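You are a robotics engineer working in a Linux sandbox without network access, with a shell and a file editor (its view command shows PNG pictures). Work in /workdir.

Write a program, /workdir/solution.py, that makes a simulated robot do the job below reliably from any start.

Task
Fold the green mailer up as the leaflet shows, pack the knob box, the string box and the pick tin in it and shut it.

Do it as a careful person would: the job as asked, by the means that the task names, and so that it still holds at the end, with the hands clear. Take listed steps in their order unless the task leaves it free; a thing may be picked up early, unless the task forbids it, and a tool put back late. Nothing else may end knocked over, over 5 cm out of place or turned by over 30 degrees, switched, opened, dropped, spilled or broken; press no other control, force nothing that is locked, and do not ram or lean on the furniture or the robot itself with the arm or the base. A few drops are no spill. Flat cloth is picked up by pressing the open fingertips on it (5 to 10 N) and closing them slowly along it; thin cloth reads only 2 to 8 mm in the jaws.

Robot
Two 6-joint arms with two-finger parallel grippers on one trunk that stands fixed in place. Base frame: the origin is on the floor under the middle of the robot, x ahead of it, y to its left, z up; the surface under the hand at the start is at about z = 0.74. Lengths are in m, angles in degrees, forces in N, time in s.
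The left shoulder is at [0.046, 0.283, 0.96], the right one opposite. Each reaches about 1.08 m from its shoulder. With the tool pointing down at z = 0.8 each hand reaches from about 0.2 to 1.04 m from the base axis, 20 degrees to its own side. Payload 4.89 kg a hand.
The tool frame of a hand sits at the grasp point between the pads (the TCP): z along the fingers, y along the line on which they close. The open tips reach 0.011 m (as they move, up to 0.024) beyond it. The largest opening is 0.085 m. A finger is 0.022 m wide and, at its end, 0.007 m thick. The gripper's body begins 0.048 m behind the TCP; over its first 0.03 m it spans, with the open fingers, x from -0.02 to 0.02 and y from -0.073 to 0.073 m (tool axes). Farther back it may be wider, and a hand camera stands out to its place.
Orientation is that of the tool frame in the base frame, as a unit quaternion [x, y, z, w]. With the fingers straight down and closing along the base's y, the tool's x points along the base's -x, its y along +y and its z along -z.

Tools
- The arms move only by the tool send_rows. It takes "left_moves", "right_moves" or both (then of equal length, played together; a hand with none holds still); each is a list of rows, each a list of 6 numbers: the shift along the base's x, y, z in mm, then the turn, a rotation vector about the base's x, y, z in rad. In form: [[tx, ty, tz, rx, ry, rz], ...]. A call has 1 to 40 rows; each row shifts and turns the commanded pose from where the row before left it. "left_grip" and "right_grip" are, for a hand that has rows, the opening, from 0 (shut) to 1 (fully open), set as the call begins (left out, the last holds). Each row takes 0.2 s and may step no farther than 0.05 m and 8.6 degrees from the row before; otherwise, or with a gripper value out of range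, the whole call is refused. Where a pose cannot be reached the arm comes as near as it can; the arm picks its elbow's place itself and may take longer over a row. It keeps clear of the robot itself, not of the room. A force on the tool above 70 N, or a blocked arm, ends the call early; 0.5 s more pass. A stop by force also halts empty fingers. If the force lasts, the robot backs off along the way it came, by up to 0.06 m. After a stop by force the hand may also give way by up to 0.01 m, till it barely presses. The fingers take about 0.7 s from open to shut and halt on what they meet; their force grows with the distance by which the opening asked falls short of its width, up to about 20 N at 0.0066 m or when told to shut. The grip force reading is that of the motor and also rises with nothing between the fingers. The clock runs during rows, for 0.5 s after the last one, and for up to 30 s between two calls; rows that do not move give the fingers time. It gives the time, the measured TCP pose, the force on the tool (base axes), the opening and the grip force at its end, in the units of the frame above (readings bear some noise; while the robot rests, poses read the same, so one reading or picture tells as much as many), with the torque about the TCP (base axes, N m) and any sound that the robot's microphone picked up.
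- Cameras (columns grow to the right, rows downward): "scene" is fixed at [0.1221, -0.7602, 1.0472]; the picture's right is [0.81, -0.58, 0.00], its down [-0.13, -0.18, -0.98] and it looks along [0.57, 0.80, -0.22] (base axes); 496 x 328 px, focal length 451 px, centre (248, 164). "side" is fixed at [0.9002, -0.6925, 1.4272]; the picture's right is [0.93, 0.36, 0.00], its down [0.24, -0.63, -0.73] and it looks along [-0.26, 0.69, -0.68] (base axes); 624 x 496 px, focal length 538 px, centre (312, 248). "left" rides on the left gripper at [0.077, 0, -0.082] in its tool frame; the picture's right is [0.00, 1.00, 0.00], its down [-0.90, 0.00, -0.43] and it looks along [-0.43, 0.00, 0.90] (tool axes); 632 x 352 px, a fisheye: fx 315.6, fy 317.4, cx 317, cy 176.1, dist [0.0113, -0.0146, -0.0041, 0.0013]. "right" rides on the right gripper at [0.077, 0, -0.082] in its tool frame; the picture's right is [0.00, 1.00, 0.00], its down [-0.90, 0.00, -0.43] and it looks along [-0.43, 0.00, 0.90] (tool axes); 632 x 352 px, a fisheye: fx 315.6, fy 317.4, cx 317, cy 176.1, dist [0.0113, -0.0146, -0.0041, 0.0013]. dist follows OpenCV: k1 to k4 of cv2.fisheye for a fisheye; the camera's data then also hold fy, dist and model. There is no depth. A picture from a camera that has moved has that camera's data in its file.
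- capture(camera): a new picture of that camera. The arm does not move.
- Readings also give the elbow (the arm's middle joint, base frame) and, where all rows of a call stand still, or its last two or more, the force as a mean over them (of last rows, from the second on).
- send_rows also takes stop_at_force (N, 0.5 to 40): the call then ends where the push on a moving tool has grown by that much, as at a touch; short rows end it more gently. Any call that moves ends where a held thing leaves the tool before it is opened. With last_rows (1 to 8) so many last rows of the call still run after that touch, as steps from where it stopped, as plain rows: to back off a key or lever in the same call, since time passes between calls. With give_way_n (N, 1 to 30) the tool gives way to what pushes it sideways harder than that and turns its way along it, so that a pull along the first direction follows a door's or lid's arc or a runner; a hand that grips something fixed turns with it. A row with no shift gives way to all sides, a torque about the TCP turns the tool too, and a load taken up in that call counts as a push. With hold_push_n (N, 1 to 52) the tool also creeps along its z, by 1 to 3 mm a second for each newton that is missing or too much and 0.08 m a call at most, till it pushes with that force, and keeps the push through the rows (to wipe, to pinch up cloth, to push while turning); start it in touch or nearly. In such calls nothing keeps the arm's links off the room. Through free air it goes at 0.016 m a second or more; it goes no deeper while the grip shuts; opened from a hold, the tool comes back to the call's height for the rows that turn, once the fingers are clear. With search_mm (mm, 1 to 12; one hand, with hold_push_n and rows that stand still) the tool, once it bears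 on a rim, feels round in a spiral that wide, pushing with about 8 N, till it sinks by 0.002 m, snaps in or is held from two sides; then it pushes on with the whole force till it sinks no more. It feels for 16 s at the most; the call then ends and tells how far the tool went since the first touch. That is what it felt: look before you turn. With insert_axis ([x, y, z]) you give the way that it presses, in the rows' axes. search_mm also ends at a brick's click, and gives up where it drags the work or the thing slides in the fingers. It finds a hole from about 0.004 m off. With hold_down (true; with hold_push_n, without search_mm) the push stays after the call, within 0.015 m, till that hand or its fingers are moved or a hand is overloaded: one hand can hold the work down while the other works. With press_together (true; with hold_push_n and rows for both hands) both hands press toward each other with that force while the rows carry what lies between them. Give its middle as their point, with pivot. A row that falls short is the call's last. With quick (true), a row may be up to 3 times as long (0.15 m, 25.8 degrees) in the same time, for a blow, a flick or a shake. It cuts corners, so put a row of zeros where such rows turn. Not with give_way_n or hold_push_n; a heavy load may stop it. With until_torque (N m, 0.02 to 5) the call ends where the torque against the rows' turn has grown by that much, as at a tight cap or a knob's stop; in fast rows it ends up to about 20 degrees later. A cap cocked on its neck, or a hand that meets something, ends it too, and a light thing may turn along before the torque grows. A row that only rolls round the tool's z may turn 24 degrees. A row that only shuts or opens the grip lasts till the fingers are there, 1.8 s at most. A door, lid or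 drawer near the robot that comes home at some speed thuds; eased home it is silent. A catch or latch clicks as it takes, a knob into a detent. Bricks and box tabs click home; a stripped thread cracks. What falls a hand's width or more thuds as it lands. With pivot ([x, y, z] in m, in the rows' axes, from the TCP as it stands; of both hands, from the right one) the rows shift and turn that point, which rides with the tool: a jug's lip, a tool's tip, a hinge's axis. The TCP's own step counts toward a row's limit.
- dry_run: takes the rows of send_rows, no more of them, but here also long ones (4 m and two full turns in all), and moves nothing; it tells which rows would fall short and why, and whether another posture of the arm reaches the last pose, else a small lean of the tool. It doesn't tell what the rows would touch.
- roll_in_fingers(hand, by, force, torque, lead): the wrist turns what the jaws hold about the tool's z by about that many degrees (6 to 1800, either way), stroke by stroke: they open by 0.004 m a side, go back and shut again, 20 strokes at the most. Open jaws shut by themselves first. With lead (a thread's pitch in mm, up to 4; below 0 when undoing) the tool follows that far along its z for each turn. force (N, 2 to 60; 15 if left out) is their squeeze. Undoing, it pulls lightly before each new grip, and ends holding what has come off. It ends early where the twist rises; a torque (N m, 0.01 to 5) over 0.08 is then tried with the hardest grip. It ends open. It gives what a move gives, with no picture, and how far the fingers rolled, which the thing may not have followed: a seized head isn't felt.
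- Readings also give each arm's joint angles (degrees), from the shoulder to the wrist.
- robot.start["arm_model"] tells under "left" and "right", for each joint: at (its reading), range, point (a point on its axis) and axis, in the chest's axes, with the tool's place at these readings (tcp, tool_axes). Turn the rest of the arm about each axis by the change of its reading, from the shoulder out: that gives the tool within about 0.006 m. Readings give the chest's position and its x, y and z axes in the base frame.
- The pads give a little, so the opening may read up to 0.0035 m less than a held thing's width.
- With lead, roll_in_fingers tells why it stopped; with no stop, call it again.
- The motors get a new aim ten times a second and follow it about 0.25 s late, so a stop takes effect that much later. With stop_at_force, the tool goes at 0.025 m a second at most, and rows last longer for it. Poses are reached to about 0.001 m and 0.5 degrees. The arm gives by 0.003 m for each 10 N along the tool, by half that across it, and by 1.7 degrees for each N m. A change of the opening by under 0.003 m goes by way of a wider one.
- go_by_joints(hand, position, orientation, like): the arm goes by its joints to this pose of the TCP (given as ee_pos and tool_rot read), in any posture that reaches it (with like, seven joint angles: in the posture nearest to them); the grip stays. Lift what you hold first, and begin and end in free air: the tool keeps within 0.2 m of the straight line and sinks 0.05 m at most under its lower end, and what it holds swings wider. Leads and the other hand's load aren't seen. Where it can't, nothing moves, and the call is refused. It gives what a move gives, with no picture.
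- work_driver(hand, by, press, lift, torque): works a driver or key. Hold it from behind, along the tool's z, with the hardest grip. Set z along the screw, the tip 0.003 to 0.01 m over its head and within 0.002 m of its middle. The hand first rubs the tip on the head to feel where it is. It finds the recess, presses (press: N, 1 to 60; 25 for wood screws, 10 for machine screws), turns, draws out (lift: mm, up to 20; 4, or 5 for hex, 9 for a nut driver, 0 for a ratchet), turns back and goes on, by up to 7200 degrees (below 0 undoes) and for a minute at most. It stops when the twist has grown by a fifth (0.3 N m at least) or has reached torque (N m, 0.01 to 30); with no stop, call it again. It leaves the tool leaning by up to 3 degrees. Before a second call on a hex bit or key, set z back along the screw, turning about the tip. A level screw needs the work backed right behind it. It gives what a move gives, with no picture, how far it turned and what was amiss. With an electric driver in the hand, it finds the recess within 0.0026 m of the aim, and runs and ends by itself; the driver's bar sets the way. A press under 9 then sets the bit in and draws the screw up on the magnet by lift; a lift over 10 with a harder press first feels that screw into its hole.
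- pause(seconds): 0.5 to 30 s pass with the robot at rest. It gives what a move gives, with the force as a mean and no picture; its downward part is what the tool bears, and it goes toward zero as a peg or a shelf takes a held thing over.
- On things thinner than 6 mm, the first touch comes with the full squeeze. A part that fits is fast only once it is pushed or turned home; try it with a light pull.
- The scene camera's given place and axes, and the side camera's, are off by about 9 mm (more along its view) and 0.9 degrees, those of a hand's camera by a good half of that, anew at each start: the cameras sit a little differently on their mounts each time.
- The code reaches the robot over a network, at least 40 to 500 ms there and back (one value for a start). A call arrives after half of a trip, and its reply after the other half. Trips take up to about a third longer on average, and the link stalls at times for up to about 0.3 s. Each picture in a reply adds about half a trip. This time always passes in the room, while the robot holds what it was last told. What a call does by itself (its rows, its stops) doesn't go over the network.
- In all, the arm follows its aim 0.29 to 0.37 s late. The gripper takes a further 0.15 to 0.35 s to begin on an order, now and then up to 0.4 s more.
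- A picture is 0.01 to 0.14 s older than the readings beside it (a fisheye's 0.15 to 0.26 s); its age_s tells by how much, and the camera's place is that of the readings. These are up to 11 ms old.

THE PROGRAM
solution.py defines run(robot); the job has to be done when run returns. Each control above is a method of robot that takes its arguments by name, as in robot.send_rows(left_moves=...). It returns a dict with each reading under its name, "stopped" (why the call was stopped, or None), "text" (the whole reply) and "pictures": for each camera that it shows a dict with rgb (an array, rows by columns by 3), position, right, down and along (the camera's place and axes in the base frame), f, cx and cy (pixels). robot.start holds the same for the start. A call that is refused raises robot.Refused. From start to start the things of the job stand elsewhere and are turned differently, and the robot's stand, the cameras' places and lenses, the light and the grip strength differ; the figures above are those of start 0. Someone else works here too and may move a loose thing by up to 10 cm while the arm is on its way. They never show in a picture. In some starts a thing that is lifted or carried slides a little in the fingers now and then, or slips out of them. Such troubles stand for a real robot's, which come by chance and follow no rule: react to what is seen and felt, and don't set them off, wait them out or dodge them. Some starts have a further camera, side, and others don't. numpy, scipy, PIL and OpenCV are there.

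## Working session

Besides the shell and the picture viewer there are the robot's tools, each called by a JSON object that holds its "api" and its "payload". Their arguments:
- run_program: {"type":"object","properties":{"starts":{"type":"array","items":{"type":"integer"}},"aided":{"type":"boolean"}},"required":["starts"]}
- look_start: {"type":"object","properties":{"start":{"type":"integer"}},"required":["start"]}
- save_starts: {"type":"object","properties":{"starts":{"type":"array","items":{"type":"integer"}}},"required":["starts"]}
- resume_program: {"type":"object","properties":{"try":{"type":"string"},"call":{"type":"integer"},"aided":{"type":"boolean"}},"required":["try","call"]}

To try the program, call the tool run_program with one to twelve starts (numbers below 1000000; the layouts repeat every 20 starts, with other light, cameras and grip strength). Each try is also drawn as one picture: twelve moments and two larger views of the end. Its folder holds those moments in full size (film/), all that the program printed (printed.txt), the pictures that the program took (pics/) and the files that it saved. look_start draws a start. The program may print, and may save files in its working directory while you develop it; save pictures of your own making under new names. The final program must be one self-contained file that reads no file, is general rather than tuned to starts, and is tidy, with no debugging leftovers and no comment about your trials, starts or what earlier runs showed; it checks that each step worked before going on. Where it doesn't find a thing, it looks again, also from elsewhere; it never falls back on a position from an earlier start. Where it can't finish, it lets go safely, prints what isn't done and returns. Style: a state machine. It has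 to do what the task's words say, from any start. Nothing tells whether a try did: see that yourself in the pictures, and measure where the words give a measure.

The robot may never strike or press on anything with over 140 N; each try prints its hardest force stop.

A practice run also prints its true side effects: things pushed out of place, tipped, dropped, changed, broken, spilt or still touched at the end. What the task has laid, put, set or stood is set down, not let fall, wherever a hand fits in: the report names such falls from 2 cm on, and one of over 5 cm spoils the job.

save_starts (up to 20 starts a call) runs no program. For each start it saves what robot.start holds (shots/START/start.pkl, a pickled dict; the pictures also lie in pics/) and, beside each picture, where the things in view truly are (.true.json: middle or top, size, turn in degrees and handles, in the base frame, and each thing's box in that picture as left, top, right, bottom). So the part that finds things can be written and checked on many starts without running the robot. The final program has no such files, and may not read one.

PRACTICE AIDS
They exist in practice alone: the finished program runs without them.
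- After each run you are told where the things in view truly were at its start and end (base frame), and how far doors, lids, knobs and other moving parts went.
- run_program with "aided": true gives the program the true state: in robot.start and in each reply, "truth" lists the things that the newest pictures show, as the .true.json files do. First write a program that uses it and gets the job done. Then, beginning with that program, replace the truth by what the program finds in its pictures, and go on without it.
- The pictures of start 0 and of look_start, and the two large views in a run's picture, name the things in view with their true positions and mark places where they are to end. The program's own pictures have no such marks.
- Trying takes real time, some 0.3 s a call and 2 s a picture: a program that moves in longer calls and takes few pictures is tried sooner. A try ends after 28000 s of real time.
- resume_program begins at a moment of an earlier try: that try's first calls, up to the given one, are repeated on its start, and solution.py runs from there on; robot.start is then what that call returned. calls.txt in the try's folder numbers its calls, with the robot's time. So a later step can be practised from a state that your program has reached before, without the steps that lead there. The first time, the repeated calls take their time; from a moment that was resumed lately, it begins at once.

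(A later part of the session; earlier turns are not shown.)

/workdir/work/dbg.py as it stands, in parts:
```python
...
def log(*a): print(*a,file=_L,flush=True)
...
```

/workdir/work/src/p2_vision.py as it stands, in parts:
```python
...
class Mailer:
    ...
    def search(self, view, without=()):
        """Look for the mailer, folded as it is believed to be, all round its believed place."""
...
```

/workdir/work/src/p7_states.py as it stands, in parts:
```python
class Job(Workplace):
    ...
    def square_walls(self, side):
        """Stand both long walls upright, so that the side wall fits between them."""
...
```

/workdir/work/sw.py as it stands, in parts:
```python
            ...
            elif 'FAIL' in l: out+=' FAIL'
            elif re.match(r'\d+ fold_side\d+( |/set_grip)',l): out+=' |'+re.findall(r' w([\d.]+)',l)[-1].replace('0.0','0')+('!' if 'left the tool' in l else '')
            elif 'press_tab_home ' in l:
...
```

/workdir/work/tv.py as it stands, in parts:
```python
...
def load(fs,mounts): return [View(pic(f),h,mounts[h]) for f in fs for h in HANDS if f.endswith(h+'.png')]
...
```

```bash
cd /workdir/work; awk '/lock the right/{p=1} p' ../runs/044_start215/log.txt | grep -v "press \|back_off\|renew" | sed 's/(lF[^)]*)//; s/fold_side/fs/' | cut -c1-130 | sed -n '49,100p'; cat sw.py; python sw.py 044 | cut -c1-260
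```

```text
262 PIC right rT=96.7 rFE=98.9 rBE=98.6
263 fs1426  R[101.1  -8.7  24. ] F[4.5 0.2 2.1] w35.6
264 PIC right rFE=95.1 rBE=90.1
265 fs1426  R[ 99.7 -10.4  26. ] F[ 0.8 -0.3  0.8] w35.2
266 PIC right rT=86.1 rO=88.4 rI=26.4
267 fs1426  R[ 99.7 -10.2  25.8] F[ 0.4 -1.   2. ] w35.2
268 PIC right rO=87.3
269 fs1426  R[100.2  -9.5  25.3] F[-2.3 -7.  24.1] w35.2 stopped in row 8 (right hand): the held thing left the tool; the commande
271 fs1426  R[100.4  -7.8  25.1] F[ 0.6 -2.6 19.3] w35.2 stopped in row 11 (right hand): the held thing left the tool; the command
273 fs1426  R[100.3  -7.4  25. ] F[ 1.7 -2.8 22.5] w35.2 stopped in row 11 (right hand): the held thing left the tool; the command
275 fs1426  R[100.4  -7.   25.1] F[-1.3 -1.8 20.5] w35.2 stopped in row 7 (right hand): the held thing left the tool; the commande
277 fs1426  R[100.1  -6.8  24.8] F[ 1.2 -2.5 20.4] w35.2
278 PIC right rT=93.7 rFE=91.2 rI=20.7
279 fs1426  R[103.   -6.9  24.4] F[ 8.4 -1.8 13.1] w35.2
280 PIC right rT=98.1 rO=90.4 rFE=94.6
281 fs1426  R[105.5  -7.1  24.7] F[16.4  0.6 10.5] w35.5
282 PIC right rFE=96.4 rBE=96.2
283 fs1426  R[101.   -7.2  25.2] F[5.  3.2 0.1] w35.4
284 PIC right rT=90.6 rFE=95.1 rBE=90.1
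285 fs1426  R[100.9  -7.7  28.2] F[ 0.3 -0.5  0.3] w35.4
286 PIC right rT=82.2 rO=87.5 rI=28.7
287 fs1426  R[100.5  -8.1  27.9] F[0.5 0.6 1. ] w35.4
288 PIC right rI=30.3
289 fs1426  R[99.4 -6.7 25.5] F[-2.1 -0.1 19.2] w35.4 stopped in row 9 (right hand): the held thing left the tool; the commanded p
291 fs1426  R[99.8 -6.9 25.1] F[ 0.8 -1.9  4.7] w35.4 stopped in row 7 (right hand): the held thing left the tool; the commanded p
293 fs1426  R[99.2 -6.6 25.2] F[-2.2  0.7 19.6] w35.4 stopped in row 8 (right hand): the held thing left the tool; the commanded p
295 fs1426  R[100.5  -6.2  25.2] F[ 0.1 -1.  23.7] w35.4 stopped in row 7 (right hand): the held thing left the tool; the commande
297 fs1426  R[100.8  -6.3  25.3] F[ 0.2  3.6 19.7] w35.4 stopped in row 8 (right hand): the held thing left the tool; the commande
!! FAIL a move was stopped (stopped in row 8 (right hand): the held thing left the tool; the commanded pose is now the measured on
== 301 610s lock the right side wall 1
302 PIC right rI=16.8 rT=45.5 rFE=88.9
  SEE 302 r [0.43, 0.43, 0.55, 0.55] [ 0.7 -1.6 -0.1] lFE=87(91) LID=4(1) lBE=96(88)
305 PIC right
306 fs1404/square_walls/steady/inspect/settle  R[229.5 -52.  219.6] F[-0.4 -0.7  0.8] w0.0
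307 PIC right rO=40.4
  SEE 307 r [0.49, 0.54, 0.55, 0.43, 0.5, 0.5, 0.53, 0.38] [78.  -1.2  0.6] F=88(91) lFE=87(91) B=81(88) rBE=92(89) lBE=96(88)
!! FAIL the mailer cannot be made out
== 310 622s lock the right side wall 2
311 PIC right
312 fs1403/inspect/settle  R[230.6 -47.5 220.6] F[ 0.  -0.8  0.2] w0.0
313 PIC right B=87.7
  SEE 313 r [0.46, 0.46, 0.48, 0.48, 0.4, 0.41, 0.42, 0.42] [60.4 -1.6  0.4] lFE=87(91) B=76(88) rBE=92(89) lBE=96(88)
!! FAIL the mailer cannot be made out
== 316 631s lock the right side wall 3
317 PIC right
318 fs1403/inspect/settle  R[230.2 -47.8 219.3] F[ 0.  -0.7  0.4] w0.0
319 PIC right
  SEE 319 r [0.45, 0.5, 0.5, 0.5, 0.41, 0.41, 0.42, 0.42] [76.7 -1.3  0.5] lFE=87(91) B=72(88) rBE=92(89) lBE=96(88)
!! FAIL the mailer cannot be made out
import sys,re,glob
for f in sorted(glob.glob(f'/workdir/runs/{sys.argv[1]}*/log.txt')):
    on=False; out=''
    for l in open(f):
        l=l.replace('/_go','')
        if l.startswith('=='):
            if out: print(out); out=''
            on='lock the' in l
            if on: s='r' if 'right' in l else 'l'; out=f.split('/')[3][-3:]+s+l.split()[-1]+'@'+l.split()[1]+':'
        elif on:
            if ' PIC' in l: 
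                m=re.findall(rf' (?:{s}([OTI]|FE|BE)|([FB]))=(-?[\d.]+)',l); out+=' '+''.join(f'{a or b}{float(c):.0f}' for a,b,c in m) if m else ''
            elif 'FAIL' in l: out+=' FAIL'
            elif re.match(r'\d+ fold_side\d+( |/set_grip)',l): out+=' |'+re.findall(r' w([\d.]+)',l)[-1].replace('0.0','0')+('!' if 'left the tool' in l else '')
            elif 'press_tab_home ' in l:
                m=re.search(r'[LR]\[\s*(\S+)\s+\S+\s+([\d.]+)\s*\] F\[\s*\S+\s+\S+\s+(-?[\d.]+)',l)
                if float(m[3])>2: out+=f' t{m[1]},{m[2]}/{float(m[3]):.0f}'
            if 'click' in l: out+=' CLICK'
    if out: print(out)
201r0@207: F86B83 F93B88 I19 |0.2 T2 |0.2 I22T4O39 |0.2 T3O77I20 |28.2 O88 |36.2 T68O90I42F91 |36.2 |36.1 T71I39 |35.1 T74O89I34 |35.1 T76O87 |35.7 T93I23 |35.9 T97O90I21BE94 |35.9 FE98BE98 |35.9 T92O89FE94BE91 |35.0 T84O88I26 |35.0 |35.0 T94I21 |35.5 T98O90BE
201r1@314: |0 BE90 |0 O76 |27.9 O87 |29.1 I55O90T99BE92 |29.7 |21.8 I76T88FE92 |13.6 I103T71FE91BE90 |9.1 T69I111FE90 |9.1 |22.7 I102T78 |28.6 |19.4 |12.9 |9.7 CLICK T80 |9.7 |22.7 I99 t93.,64.9/5 t92.6,64.3/9 I92
201l0@357: |0 I19T2 |0 I22T4O39 |0 T3O77I20 |27.6 O88 |28.4 I57O90T98FE93 |28.7 |20.5 I80T86FE91BE90 |13.9! CLICK |12.6 T80I99FE90 |9.6 |9.6 |22.6 t-92.4,64.2/7 t-92.4,64./11 I90
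203r0@225: T1 B83 F90B90 I20 |0 T3 |0 I23T4O39 |0 T3O80I21 |27.9 O90 |29.5 I53T99FE93BE93 |29.5 |22.0 I73T90FE90BE90 |15.2 T72I99 |9.8 T70I110 |9.8 |22.9 I102T77 |28.9 |18.9 |12.7 |9.5 T79 |9.5 |22.9 CLICK I99T80 t93.,65./2 t93.1,64.6/7 t93.3,64./11 I92T87
203l0@298: |0.1 I20 |0.1 I28T3O36 |0.1 FAIL
203l1@329: |0.1 T1 |0.1 I30 |0.1 O76I28 |27.8 O86 |28.7 I56O90T99FE93 |28.7 |20.3 I81T85 |15.5! |13.0 T71I103FE89BE89 |9.4 T69I111 |9.4 |21.9 I109 |28.5 |18.8 I97T70 |10.7 I109 |9.4 I110 |9.4 |22.4 I104T75 |28.1 |18.7 I102T77 |12.2 |9.5 T79 |9.5 |22.3 I100 |28
205r0@215: F90B89 |0 I19 |0 I26T5O37 |0 T4O76I23 |27.5 O86 |29.4 I56FE90O89T98BE90 |29.4 |19.5 I82T84 |12.2 T70I106 |9.7 I110O90 |9.7 CLICK T81I99 |22.9 I98 t93.1,64.9/3 t92.9,64.4/8 t93.2,64./11 I92
205l0@276: |0 I22 |0 I27T2O37 |0 T1O77I24 |27.5 O87 |29.0 I57O89T98FE89 |29.0 |19.7 I82T84 |15.7! CLICK |12.5 T80I99 |9.6 |9.6 T82O90 |22.2 I97 t-91.5,64.6/4 t-91.6,64.1/8 I92
209r0@227: T0 F83B82 F90B89 I21 |0 |0 I30T2O35 |0 T1O75I26 |27.5 O86BE89 |29.6 I54T99O90 |29.6 |21.3 I75T89 |15.1 I99T73 |9.4 T70I110 |9.5 CLICK I101T80 |22.8 I99 t93.,64.8/3 t92.7,64.3/6 t92.4,63.9/10 I92
209l0@293: |0 I19T5 |0 I22T7O39 |0 T6O77I19 |28.2 O87 |29.1 I56O90T99FE93 |29.0 |19.2 I85T82FE92BE91 |11.6 I108T69 |9.2 I111FE90BE90 |9.2 T70 |22.5 I103T76 |28.3 |18.9 I100T79 |12.5 |9.8 |9.8 |22.1 CLICK I99T80 t-92.,65.1/3 t-91.3,64.4/7 t-91.2,64.1/10 I93
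211r0@214: T0 F75 F90B88 I21 |0 |0 |0 I27T3O37 |0 T1O77I24 |28.1 O88 |28.6 I56O90T99BE93 |28.9 |20 I84T82FE92BE90 |15.7! |13.7 I104T71FE90 |9.5 I111T69 |9.3 |22.7 I103T76 |28.3 |18.8 FE91 |12.8 T78I102 |9.7 |9.7 |22.9 I100T79 |28.3 CLICK |18.8 |12.4 |9.4 T80 |
211l0@304: |0.1 I12T10 |0.1 I14T13O38 |0.1 T11O78FE89I12 |27.9 O88 |28.3 I56O90T99FE92 |28.3 |18.3! |18.3 I90T78O89FE89BE90 |13.5! CLICK |12.0 T80I99 |9.5 T82 |9.5 O90 |22.1 I98 t-92.4,65./2 t-92.4,64.7/6 t-91.9,64./9 I91
215r0@204: F86B80 F93B89 |0 I22 |0 I24T2O38 |0 T1O77I22 |27.8 O88 |37.7 T80O91FE97I31BE97F91 |37.7 |37.3 T81O89FE95BE90 |35.2 I29 |35.2 T80O87I31 |35.2 T94I21 |35.2 T98O90BE94 |35.8 T97FE99BE99 |35.6 FE95BE90 |35.2 T86O88I26 |35.2 O87 |35.2! |35.2! |35.2! |35.
215r1@301: I17T46FE89 O40 FAIL
215r2@310: B88 FAIL
215r3@316: FAIL
216r0@198: F82B84 F90B88 I21 |0 T-0 |0 I30T2O35 |0 T1O77I26 |27.6 O88 |29.2 I55O90T99FE94 |29.2 |21.5 I74T90O89FE92BE91 |12.7! |12.7 T70I105O90FE90BE90 |9.1 T68I112 |9.1 |22.4 I104T76 |29.3 I102T77 |18.3 I101T78 |12.7 |9.5 T79 |9.5 CLICK |22.3 I100 t92.5,65./4
216l0@279: |0 I19T3 |0 I22T5O38 |0 T4O77FE89I20 |27.6 O87 |29.6 I54T99O90FE94 |29.6 |21.3 I73O89T90FE90BE91 |14.7 I101T72 |9.6 I111T69O90 |9.6 |23.0 I103T77 |29.0 I102T78 |18.3 |12.7 |9.6 T79 |9.6 |22.8 CLICK I100 t-90.8,65./3 t-91.,64.7/7 t-91.,64.2/10 I93
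217r0@231: F83 F90B90 |0.1 I19 |0.1 I22T4O39 |0.1 T3O78I20 |27.7 O88 |29.1 I55O90T99BE90 |29.1 |20.4 I81T84 |9.8! |12.8 CLICK T81I98 |9.8 |9.8 |22.7 FE90T82 t92.4,64.4/6 t92.6,64./9 I92
217l0@295: |0 I22 |0 I29T3O36 |0 T1O77I26 |27.5 O87 |28.9 I56O90T99 |28.9 |21.3 I75O89T89 |12.4! |12.8 T70I105BE90 |9.4 I110 |9.4 T72I109 |22.4 T70 |29.0 |18.6 I97 |12.9 T71I104 |9.2 T69I111 |9.2 |22.4 I104T75 |28.8 |18.0 I102T77O90 |12.8 |9.4 T78 |9.4 |22.3 I
```

```bash
cd /workdir/work; python sw.py 044 | grep -E "^(203l1|217l0)" | cut -c250-600; grep -h -B4 -A1 "above\|70 N\|overload" ../runs/044_start203/log.txt | cut -c1-300 | head -14; echo; for d in ../runs/04[0-4]_*; do grep -H "stopped in" $d/log.txt | grep -v "as was asked\|left the tool" | sed 's/..\/runs.//; s/.log.txt//; s/; the comm.*//' | cut -c1-290; done
```

```text
.3 I100 |28.5 |18.6 CLICK |12.8 T80I99 |10.1 |10.1 |21.8 t-93.2,65./2 t-92.8,64.7/6 t-92.3,64.2/9 I93
9.4 |22.3 I101 |28.6 |17.9 |12.1 CLICK T80I99BE91 |9.6 BE90 |9.6 |22.3 t-93.1,64.6/6 t-92.6,64.3/10 I93

041_start104:267 fold_side1324 (lF[0.5 0.3 2.5]) R[225.4  -5.8   9.7] F[-0.4 -0.2  1.1] w0.1 stopped in row 5 (left hand): the force on the tool passed its limit at 70 N (the readings are from after the stop)
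041_start104:!! FAIL a move was stopped (stopped in row 5 (left hand): the force on the tool passed its limit at 70 N (the readings are from after the stop)
041_start107:242 fold_side1327 (lF[-1.  -1.4  4.3]) R[176.5  -1.9  26.3] F[-0.7  0.1  0.1] w0.0 stopped in row 8 (left hand): the force on the tool passed its limit at 70 N (the readings are from after the stop)
041_start107:!! FAIL a move was stopped (stopped in row 8 (left hand): the force on the tool passed its limit at 70 N (the readings are from after the stop)
042_start105:72 fold_front1229/lift_edge/press (lF[-1.6  5.9 36. ]) R[  28.8 -124.    -0. ] F[ 0.3 -1.9  6. ] w0.0 stopped in row 4 (right hand): the force on the tool passed its limit at 70 N (the readings are from after the stop)
042_start105:!! FAIL a move was stopped (stopped in row 4 (right hand): the force on the tool passed its limit at 70 N (the readings are from after the stop)
042_start106:292 fold_side1391 (lF[ 3.  -0.9 34.2]) R[90.  -6.1 39.6] F[-31.7   0.6  36.9] w44.4 stopped in row 29 (left hand): the force on the tool passed its limit at 70 N (the readings are from after the stop)
042_start106:!! FAIL a move was stopped (stopped in row 29 (left hand): the force on the tool passed its limit at 70 N (the readings are from after the stop)
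042_start112:394 fold_side1387 (lF[-0.5 -2.7  5.8]) R[111.3  -8.1  63.7] F[ 2.5 -2.   7.8] w0.0 stopped in row 13 (right hand): the force on the tool passed its limit at 70 N (the readings are from after the stop)
042_start112:!! FAIL a move was stopped (stopped in row 13 (right hand): the force on the tool passed its limit at 70 N (the readings are from after the stop)
042_start114:443 fold_side1387 (lF[-2.  -1.2  5.6]) R[113.2  -9.5  62. ] F[ 2.6 -3.3  6.3] w0.0 stopped in row 13 (right hand): the force on the tool passed its limit at 70 N (the readings are from after the stop)
042_start114:!! FAIL a move was stopped (stopped in row 13 (right hand): the force on the tool passed its limit at 70 N (the readings are from after the stop)
042_start115:316 fold_side1373/square_walls/renew_holds L[-32.9 -13.    6.3] F[-0.9 -1.6  5.3] w0.0  stopped in row 2 (left hand): the force on the tool passed its limit at 73 N (the readings are from after the stop)
042_start117:47 place_blank1138/slide_blank L[573.2   7.1   4.1] F[1.2 0.7 2. ] w0.0 R[ 363.4 -254.4    3.7] F[-0.6 -0.2  2.9] w0.5 stopped in row 26 (right hand): the force on the tool passed its limit at 70 N (the readings are from after the stop)
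042_start117:!! FAIL a move was stopped (stopped in row 26 (right hand): the force on the tool passed its limit at 70 N (the readings are from after the stop)
043_start100:470 close_up1493/slide_inside/drag/settle L[ 9.3 11.  24.9] F[ 4.  -2.4 34.7] w0.0  stopped in row 8 (left hand): the force on the tool passed its limit at 70 N (the readings are from after the stop)
043_start100:!! FAIL a move was stopped (stopped in row 8 (left hand): the force on the tool passed its limit at 70 N (the readings are from after the stop)
043_start117:55 place_blank1150/slide_blank L[603.2 -18.5   3.8] F[0.5 1.5 4.1] w0.2 R[ 378.2 -265.3    3.3] F[0.4 0.9 5.6] w0.1 stopped in row 31 (right hand): the force on the tool passed its limit at 70 N (the readings are from after the stop)
043_start117:!! FAIL a move was stopped (stopped in row 31 (right hand): the force on the tool passed its limit at 70 N (the readings are from after the stop)
044_start203:325 fold_side1414 L[-196.6   -5.4   39.1] F[-1.6 -0.1  0.5] w0.1 (rF[-3.9  0.   2.7]) stopped in row 7 (left hand): the force on the tool passed its limit at 73 N (the readings are from after the stop)
044_start203:!! FAIL a move was stopped (stopped in row 7 (left hand): the force on the tool passed its limit at 73 N (the readings are from after the stop)
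044_start211:248 fold_side1411 (lF[-0.  -0.3  2.8]) R[226.4  -7.1  10.4] F[0.6 0.4 0.7] w0.0 stopped in row 5 (left hand): the force on the tool passed its limit at 70 N (the readings are from after the stop)
044_start217:55 place_blank1169/slide_blank L[606.8 -16.    3.6] F[2.7 1.6 5. ] w0.0 R[ 380.1 -263.3    3.2] F[-2.9 -0.4  4.9] w0.0 stopped in row 32 (right hand): the force on the tool passed its limit at 70 N (the readings are from after the stop)
044_start217:!! FAIL a move was stopped (stopped in row 32 (right hand): the force on the tool passed its limit at 70 N (the readings are from after the stop)
```

```bash
cd /workdir/work; awk '/turn the mailer/{p=1} /bring the parts/{p=0} p' ../runs/044_start217/log.txt | sed 's/place_blank//' | cut -c1-170 | sed -n '1,24p'; python - <<'E'
from tv import *
S=pickle.load(open(sorted(glob.glob('/workdir/runs/044_start217/state_*.pkl'),key=lambda f:int(f.split('_')[-1][:-4]))[2],'rb')); print(S['i'],S['d']['route'],S['layout'][0])
E
```

```text
== 33 64s turn the mailer to the robot 0
34 1158/look_at_blank/views_from L[478.4  77.3 229.1] F[-0.8 -0.   0.4] w52.1 R[ 476.8 -262.8  230.3] F[ 0.3  0.8 -0.1] w85.2
35 PIC right
36 PIC left
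37 1169/slide_blank L[557.5  59.   18. ] F[ 0.4 -0.1 -0.5] w0.0 R[ 389.6 -229.1   17. ] F[0.5 0.1 0.1] w0.0
38 1169/slide_blank L[558.9  58.6   3.8] F[-0.  -0.   0.5] w0.0 R[ 388.2 -228.7    3.7] F[-0.  -0.8  1.4] w0.0
39 PIC left
40 PIC right
41 1169/slide_blank/press L[558.8  58.5   3.4] F[-1.3  0.7  7.7] w0.0 R[ 388.3 -228.6    3.2] F[-1.2 -0.2 10.9] w0.0
42 1169/slide_blank/press L[558.7  58.6   3.2] F[-2.7  1.4 15.7] w0.0 R[ 388.2 -228.7    3. ] F[-2.1 -0.6 17.2] w0.0
43 1169/slide_blank L[607.7 -35.5   3. ] F[-2.6  6.7 15.1] w0.0 R[ 339.4 -235.5    3.3] F[ 1.8 -7.7 17.3] w0.0
44 1169/slide_blank L[607.3 -36.8  36.5] F[-0.6  0.6  0.2] w0.0 R[ 336.1 -233.3   37.7] F[-0.3  0.2  0.1] w0.0
45 1158/look_at_blank/views_from L[473.1  26.5 230. ] F[-0.8  0.3  0.4] w0.0 R[ 472.4 -312.9  229.8] F[-0.2 -0.1  0.5] w0.0
46 PIC right green mailer[ 473. -175.  742.   -8.    0.]
47 PIC left
48 1169/slide_blank L[385.    3.8  18.2] F[ 0.4 -0.2 -0.4] w0.0 R[ 576.9 -269.5   16.7] F[ 0.3  0.2 -0.1] w0.0
49 1169/slide_blank L[385.4   3.1   3.8] F[ 0.3 -0.1  1.1] w0.0 R[ 577.7 -271.9    4.2] F[ 0.3 -0.1  0. ] w0.0
50 PIC left
51 PIC right
52 1169/slide_blank/press L[385.4   3.1   3.3] F[-0.7  0.7  9.1] w0.0 R[ 577.6 -271.8    3.4] F[-1.2 -0.2  7.5] w0.0
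53 1169/slide_blank/press L[385.5   3.1   3.2] F[-0.1 -0.4 14.1] w0.0 R[ 577.5 -271.8    3.2] F[-2.6  0.2 14.2] w0.0
54 1169/slide_blank L[511.2  23.5   3. ] F[-8.   2.8 18.8] w0.0 R[ 452.9 -306.5    3.6] F[ 6.4 -2.3 17. ] w0.0
55 1169/slide_blank L[606.8 -16.    3.6] F[2.7 1.6 5. ] w0.0 R[ 380.1 -263.3    3.2] F[-2.9 -0.4  4.9] w0.0 stopped in row 32 (right hand): the force on the tool passed i
!! FAIL a move was stopped (stopped in row 32 (right hand): the force on the tool passed its limit at 70 N (the readings are from after the stop); the commanded pose is n
2 [array([ 485.5, -126.6,   12.7]), array([ 480.4, -177.3,   12.7]), array([ 437.8, -145.6,  -86. ]), array([ 491.8, -115.6,  -86. ])] [ 221.5 -386.6    0. ]
```

```bash
cd /workdir/work; cat > t1.py <<'E'
import glob,re
for f in sorted(glob.glob('/workdir/runs/04[34]*/log.txt')):
    on=False; out=''
    for l in open(f):
        if l.startswith('=='):
            if 'push' in out: print(out)
            out=''; on='lock the' in l
            if on: out=f.split('/')[3][-3:]+('r' if 'right' in l else 'l')
        elif on:
            if 'lift_edge' in l: on=False
            if 'SEE' in l: last=' '+re.findall(r'\] \[([^\]]*)\]',l)[0].split()[1]+' '+' '.join(re.findall(r' ([FB]=\S+)',l)); out+=last if out.endswith('>') else ''
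            m=re.search(r'square_walls(/_go)? .*[RL]\[\s*(-?7\d\.\d?)\s+(-[56]\d\.\d?)\s+\S+\s*\] F\[\s*\S+\s+(\S+)',l)
            if m and float(m[3])>-66: out+=last+f" push {m[3]} {m[4]} {'stop' if 'stopped' in l else ''}>"
E
python t1.py
```

```text
100r -0.3 F=86(86) B=83(82) push -61.1 0.1 stop> -1.3 F=92(93) B=91(90)
102r -0.3 F=83(83) B=83(82) push -62.3 -2.2 stop> -1.3 F=90(90) B=92(89)
105r -0.9 F=84(84) B=83(82) push -62.4 -0.1 stop> -1.6 F=91(91) B=90(88)
106r -1.5 F=82(82) B=86(83) push -62.4 0.8 stop> -0.9 F=90(90) B=92(88)
107r -0.8 F=83(84) B=82(82) push -61.3 -1.4 stop> -1.6 F=90(90) B=90(90)
108r -0.2 F=82(82) B=81(80) push -61.3 -0.5 > -0.4 F=89(89) B=90(90)
112r 0.2 F=83(83) B=81(80) push -60.3 -1.3 > -0. F=89(90) B=89(89)
113r -0.8 F=84(84) B=85(82) push -61.8 0.3 stop> -0.6 F=90(90) B=93(89)
114r -0.3 F=83(83) B=83(83) push -62.1 -2.1 > -0.8 F=89(90) B=89(88)
117r -1.5 F=84(84) B=84(83) push -62.7 -3.3 stop> -2.2 F=91(91) B=89(88)
118r -0.4 F=83(84) B=84(84) push -62.3 -0.5 > -0.8 F=90(90) B=90(88)
119r -2. F=83(84) B=83(83) push -63.2 -0.3 stop> -2. F=90(90) B=89(88)
201r -1.9 F=86(86) B=85(83) push -63.3 0.4 stop> -2.5 F=92(93) B=90(88)
203r 0.1 F=82(82) B=83(83) push -60.4 -0.7 > 0.2 F=90(90) B=90(90)
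205r 0.5 F=83(83) B=82(81) push -61. -0.5 > -0. F=90(90) B=92(89)
209r -0.2 F=83(83) B=84(82) push -62.2 -0.2 > -0.4 F=90(90) B=91(89)
211r -0.4 F=75(75) B=83(83) push -62.3 -1. > -1.2 F=89(90) B=89(88)
215r -1. F=86(86) B=83(80) push -61.7 -0.4 stop> -0.9 F=92(93) B=90(89)
216r -0.3 F=82(82) B=84(84) push -61.6 -3.3 stop> -1.1 F=89(90) B=89(88)
217r 1. F=83(83) B=84(84) push -60.6 -0.4 > 0.3 F=90(90) B=91(90)
```

```bash
cd /workdir/work; for d in ../runs/04[34]_*; do echo -n "${d: -3}: "; awk '/fold up the front/{p=1} /lock the left/{p=0} p' $d/log.txt | grep -E "PIC|^==" | sed -E 's/^==.*/|/; s/.*PIC (left|right)//' | grep -oE "\||\b(F|rFE|lFE)=[-0-9]+" | tr '\n' ' ' | cut -c1-170; done; sed -n '/def fold_ears/,/def square_walls/p' src/p7_states.py | tail -14
```

```text
100: | F=24 F=92 lFE=-36 rFE=-36 | | | | rFE=89 rFE=96 F=85 | lFE=88 lFE=95 | F=92 rFE=90 F=91 
102: | F=25 F=89 lFE=-33 rFE=-33 | | | | rFE=87 | lFE=88 | F=82 F=90 rFE=89 
105: | F=25 F=90 lFE=-32 rFE=-32 | | | | rFE=89 rFE=96 | lFE=88 | F=84 F=90 rFE=93 rFE=89 
106: | F=25 F=89 lFE=-32 rFE=-32 | | | | rFE=87 rFE=94 | lFE=88 | F=82 F=90 rFE=91 rFE=90 
107: | F=24 F=89 lFE=-33 rFE=-33 | | | | rFE=88 rFE=94 | lFE=89 | F=83 F=90 rFE=91 rFE=89 
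108: | F=24 F=88 lFE=-31 rFE=-31 | | | | rFE=87 rFE=94 | lFE=88 lFE=94 | F=82 lFE=90 F=89 rFE=93 rFE=89 
112: | F=24 F=89 lFE=-31 rFE=-31 | | | | rFE=89 | F=82 lFE=89 | F=89 rFE=94 rFE=89 
113: | F=24 F=89 lFE=-32 rFE=-32 | | | | rFE=88 rFE=95 | lFE=87 lFE=94 | F=84 F=90 rFE=93 rFE=92 rFE=90 rFE=89 
114: | F=24 F=89 lFE=-32 rFE=-32 | | | | rFE=86 rFE=94 | lFE=87 lFE=94 | F=82 lFE=91 F=90 rFE=91 rFE=89 
117: | F=25 F=90 lFE=-33 rFE=-33 | | | | rFE=88 rFE=95 | lFE=88 lFE=94 | F=83 lFE=92 F=91 rFE=92 rFE=90 
118: | F=25 F=89 lFE=-32 rFE=-32 | | | | rFE=88 rFE=94 | lFE=90 | F=83 F=90 rFE=90 
119: | F=24 F=89 lFE=-32 rFE=-32 | | | | rFE=89 | lFE=88 lFE=94 | F=83 lFE=89 F=90 lFE=88 rFE=92 rFE=89 
201: | F=24 F=92 lFE=-37 rFE=-37 | | | | rFE=87 rFE=94 | lFE=88 lFE=94 | F=86 F=92 F=91 rFE=98 rFE=94 rFE=97 rFE=94 rFE=97 rFE=94 | rFE=92 rFE=90 rFE=89 
202: 203: | F=24 F=89 lFE=-32 rFE=-32 | | | | rFE=90 | F=82 lFE=89 F=84 lFE=96 F=81 | lFE=89 F=90 rFE=92 rFE=90 
204: | F=24 F=89 lFE=-31 rFE=-31 | | | | 
205: | F=24 F=89 lFE=-32 rFE=-32 | | | | rFE=89 rFE=94 F=83 | lFE=90 | F=90 rFE=90 
206: | F=25 F=88 lFE=-30 rFE=-30 | | | | 
209: | F=25 F=89 lFE=-32 rFE=-32 | | | | rFE=89 | lFE=88 lFE=94 | F=83 lFE=88 F=90 
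210: | F=24 F=88 lFE=-31 rFE=-31 | | | | 
211: | F=24 F=89 lFE=-32 rFE=-32 | | | | rFE=88 rFE=95 | lFE=87 lFE=95 | F=75 lFE=85 F=89 lFE=83 rFE=92 rFE=89 rFE=90 rFE=89 
215: | F=26 F=92 lFE=-36 rFE=-36 | | | | rFE=88 rFE=95 | lFE=91 | F=86 F=92 rFE=97 F=91 rFE=95 rFE=98 rFE=95 rFE=91 rFE=94 rFE=96 rFE=95 | rFE=88 | | 
216: | F=24 F=89 lFE=-32 rFE=-32 | | | | rFE=88 rFE=95 | lFE=89 | F=82 lFE=87 F=90 rFE=93 rFE=91 rFE=89 
217: | F=24 F=89 lFE=-32 rFE=-32 | | | | rFE=90 | lFE=90 | F=82 F=90 rFE=89 
            ("front ear", front_ear, [((170 * side, -110, 70), stance()),
                                      ((110 * side, -115, 30), front_ear(-60)[1])]),
        ):
            panel = (name, side)
            self.steady(side, flap_hold(-side))
            for bend in (170, 175, 180):
                if folds[panel] > 87:
                    break
                arms.go(hand, *approach, *map(ear, np.linspace(-60, bend, 22)), rest=3)
                arms.go(hand, *map(ear, np.linspace(bend, 60, 8)), (170 * side, -15, 50), rest=0)
                self.inspect(side, {SHAPE.panels[SHAPE.index[panel]].parent: (72, 98), panel: (-60, 120)})
            require(82 < folds[panel] < 108, f"a {name} does not stay folded in")

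    def square_walls(self, side):
```

```bash
cd /workdir/work; for d in ../runs/04[34]_*; do echo -n "${d: -3}: "; awk '/fold up the front/{p=1} /bend the tuck/{p=0} p' $d/log.txt > t.txt; echo -n "$(grep -c /crease t.txt) "; grep "/crease" t.txt | tail -2 | sed -E 's/.*\) R//; s/ w.*//' | tr '\n' ' '; grep -oE " F=[0-9.]+ " t.txt | tail -1; done
```

```text
100: 5 [60.7 -9.7 24.4] F[-2.1  0.9  9.9] [60.5 -8.7 22.1] F[ 1.5 -4.3 11. ]  F=92.7 
102: 4 [ 59.4 -14.3  30.6] F[-1.4 -2.2 13.3] [ 59.4 -10.6  23.6] F[-0.6  2.  10.5]  F=89.8 
105: 4 [ 59.1 -14.6  30. ] F[-1.2 -2.1 14.1] [ 59.2 -11.4  23.3] F[-1.7  0.8  9.4]  F=90.4 
106: 4 [ 59.8 -13.   29.8] F[ 2.8 -0.3 14.9] [ 59.8 -10.5  23.3] F[ 1.  -1.6  8.8]  F=89.9 
107: 4 [ 59.1 -14.8  29.3] F[ 1.1 -1.6 13.8] [ 59.1 -11.3  22.7] F[ 0.6 -0.6 10.4]  F=89.9 
108: 4 [ 60.9 -14.6  30.8] F[-0.1 -0.8 14.3] [ 61.1 -11.   22.6] F[-0.2  1.1 10.6]  F=88.9 
112: 4 [ 60.  -13.1  29.1] F[-0.2 -2.6 13.6] [ 59.8 -10.2  23.5] F[ 1.8 -0.2  9.2]  F=89.1 
113: 4 [ 59.5 -14.4  30. ] F[-0.4 -1.2 14.4] [ 59.3 -11.1  23.2] F[1.6 0.3 9.2]  F=89.7 
114: 4 [ 60.3 -14.7  29.7] F[ 0.6 -2.7 13.3] [ 60.3 -11.3  23. ] F[-1.7  0.2  9.7]  F=89.5 
117: 4 [ 59.4 -13.9  29.5] F[-1.4 -1.6 13.4] [ 59.3 -11.   23.6] F[-2.2 -0.2  9.3]  F=90.8 
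118: 4 [ 58.4 -14.4  29.3] F[-0.6 -1.6 13.7] [ 58.4 -11.3  23. ] F[-0.2  1.6 10.5]  F=89.5 
119: 4 [ 60.  -14.   30.4] F[-0.3 -1.3 14.5] [ 59.6 -10.8  23.5] F[-0.2  1.3  9.4]  F=89.9 
201: 5 [ 59.2 -10.5  24.2] F[0.2 0.2 9.4] [59.2 -9.7 22. ] F[-0.1 -6.6 11. ]  F=92.9 
202: 0 203: 4 [ 61.  -13.3  29.9] F[-0.1 -1.3 14. ] [ 61.2 -10.1  23. ] F[2.6 0.4 9.2]  F=89.9 
204: 4 [ 58.4 -13.4  29.1] F[ 0.2 -3.2 13.1] [ 58.5 -10.8  23.4] F[-1.6 -0.1  9. ]  F=89.1 
205: 4 [ 59.5 -15.   29.3] F[ 3.9 -2.2 14.4] [ 59.3 -11.7  22.4] F[ 0.9 -1.   9.3]  F=89.7 
206: 4 [ 58.9 -16.4  31.1] F[ 0.4 -1.9 14. ] [ 58.8 -12.2  23. ] F[ 1.7 -0.6 12.5]  F=88.8 
209: 4 [ 60.1 -14.7  29.6] F[ 0.4 -2.5 13.2] [ 60.2 -11.5  23. ] F[ 0.4 -1.1  9.2]  F=89.8 
210: 4 [ 59.8 -13.7  30.8] F[-0.6 -1.3 15. ] [ 60.  -10.4  23. ] F[-1.1  1.1 10.1]  F=88.6 
211: 4 [ 59.6 -13.6  29.6] F[-1.3 -2.9 13.8] [ 59.7 -10.2  23. ] F[ 1.3 -1.8  9.7]  F=89.4 
215: 5 [ 59.9 -11.6  23.9] F[-0.3  1.3  9.8] [ 59.9 -10.6  21.4] F[-0.7 -2.9 12.4]  F=92.3 
216: 4 [ 58.9 -14.7  30.9] F[ 1.4 -2.8 13.9] [ 58.8 -10.6  23.5] F[-1.6  0.8  9.9]  F=89.6 
217: 4 [ 59.1 -14.6  29.9] F[-0.5 -2.5 13.8] [ 59.1 -10.9  22.6] F[-1.4  0.2 10.1]  F=89.8 
```

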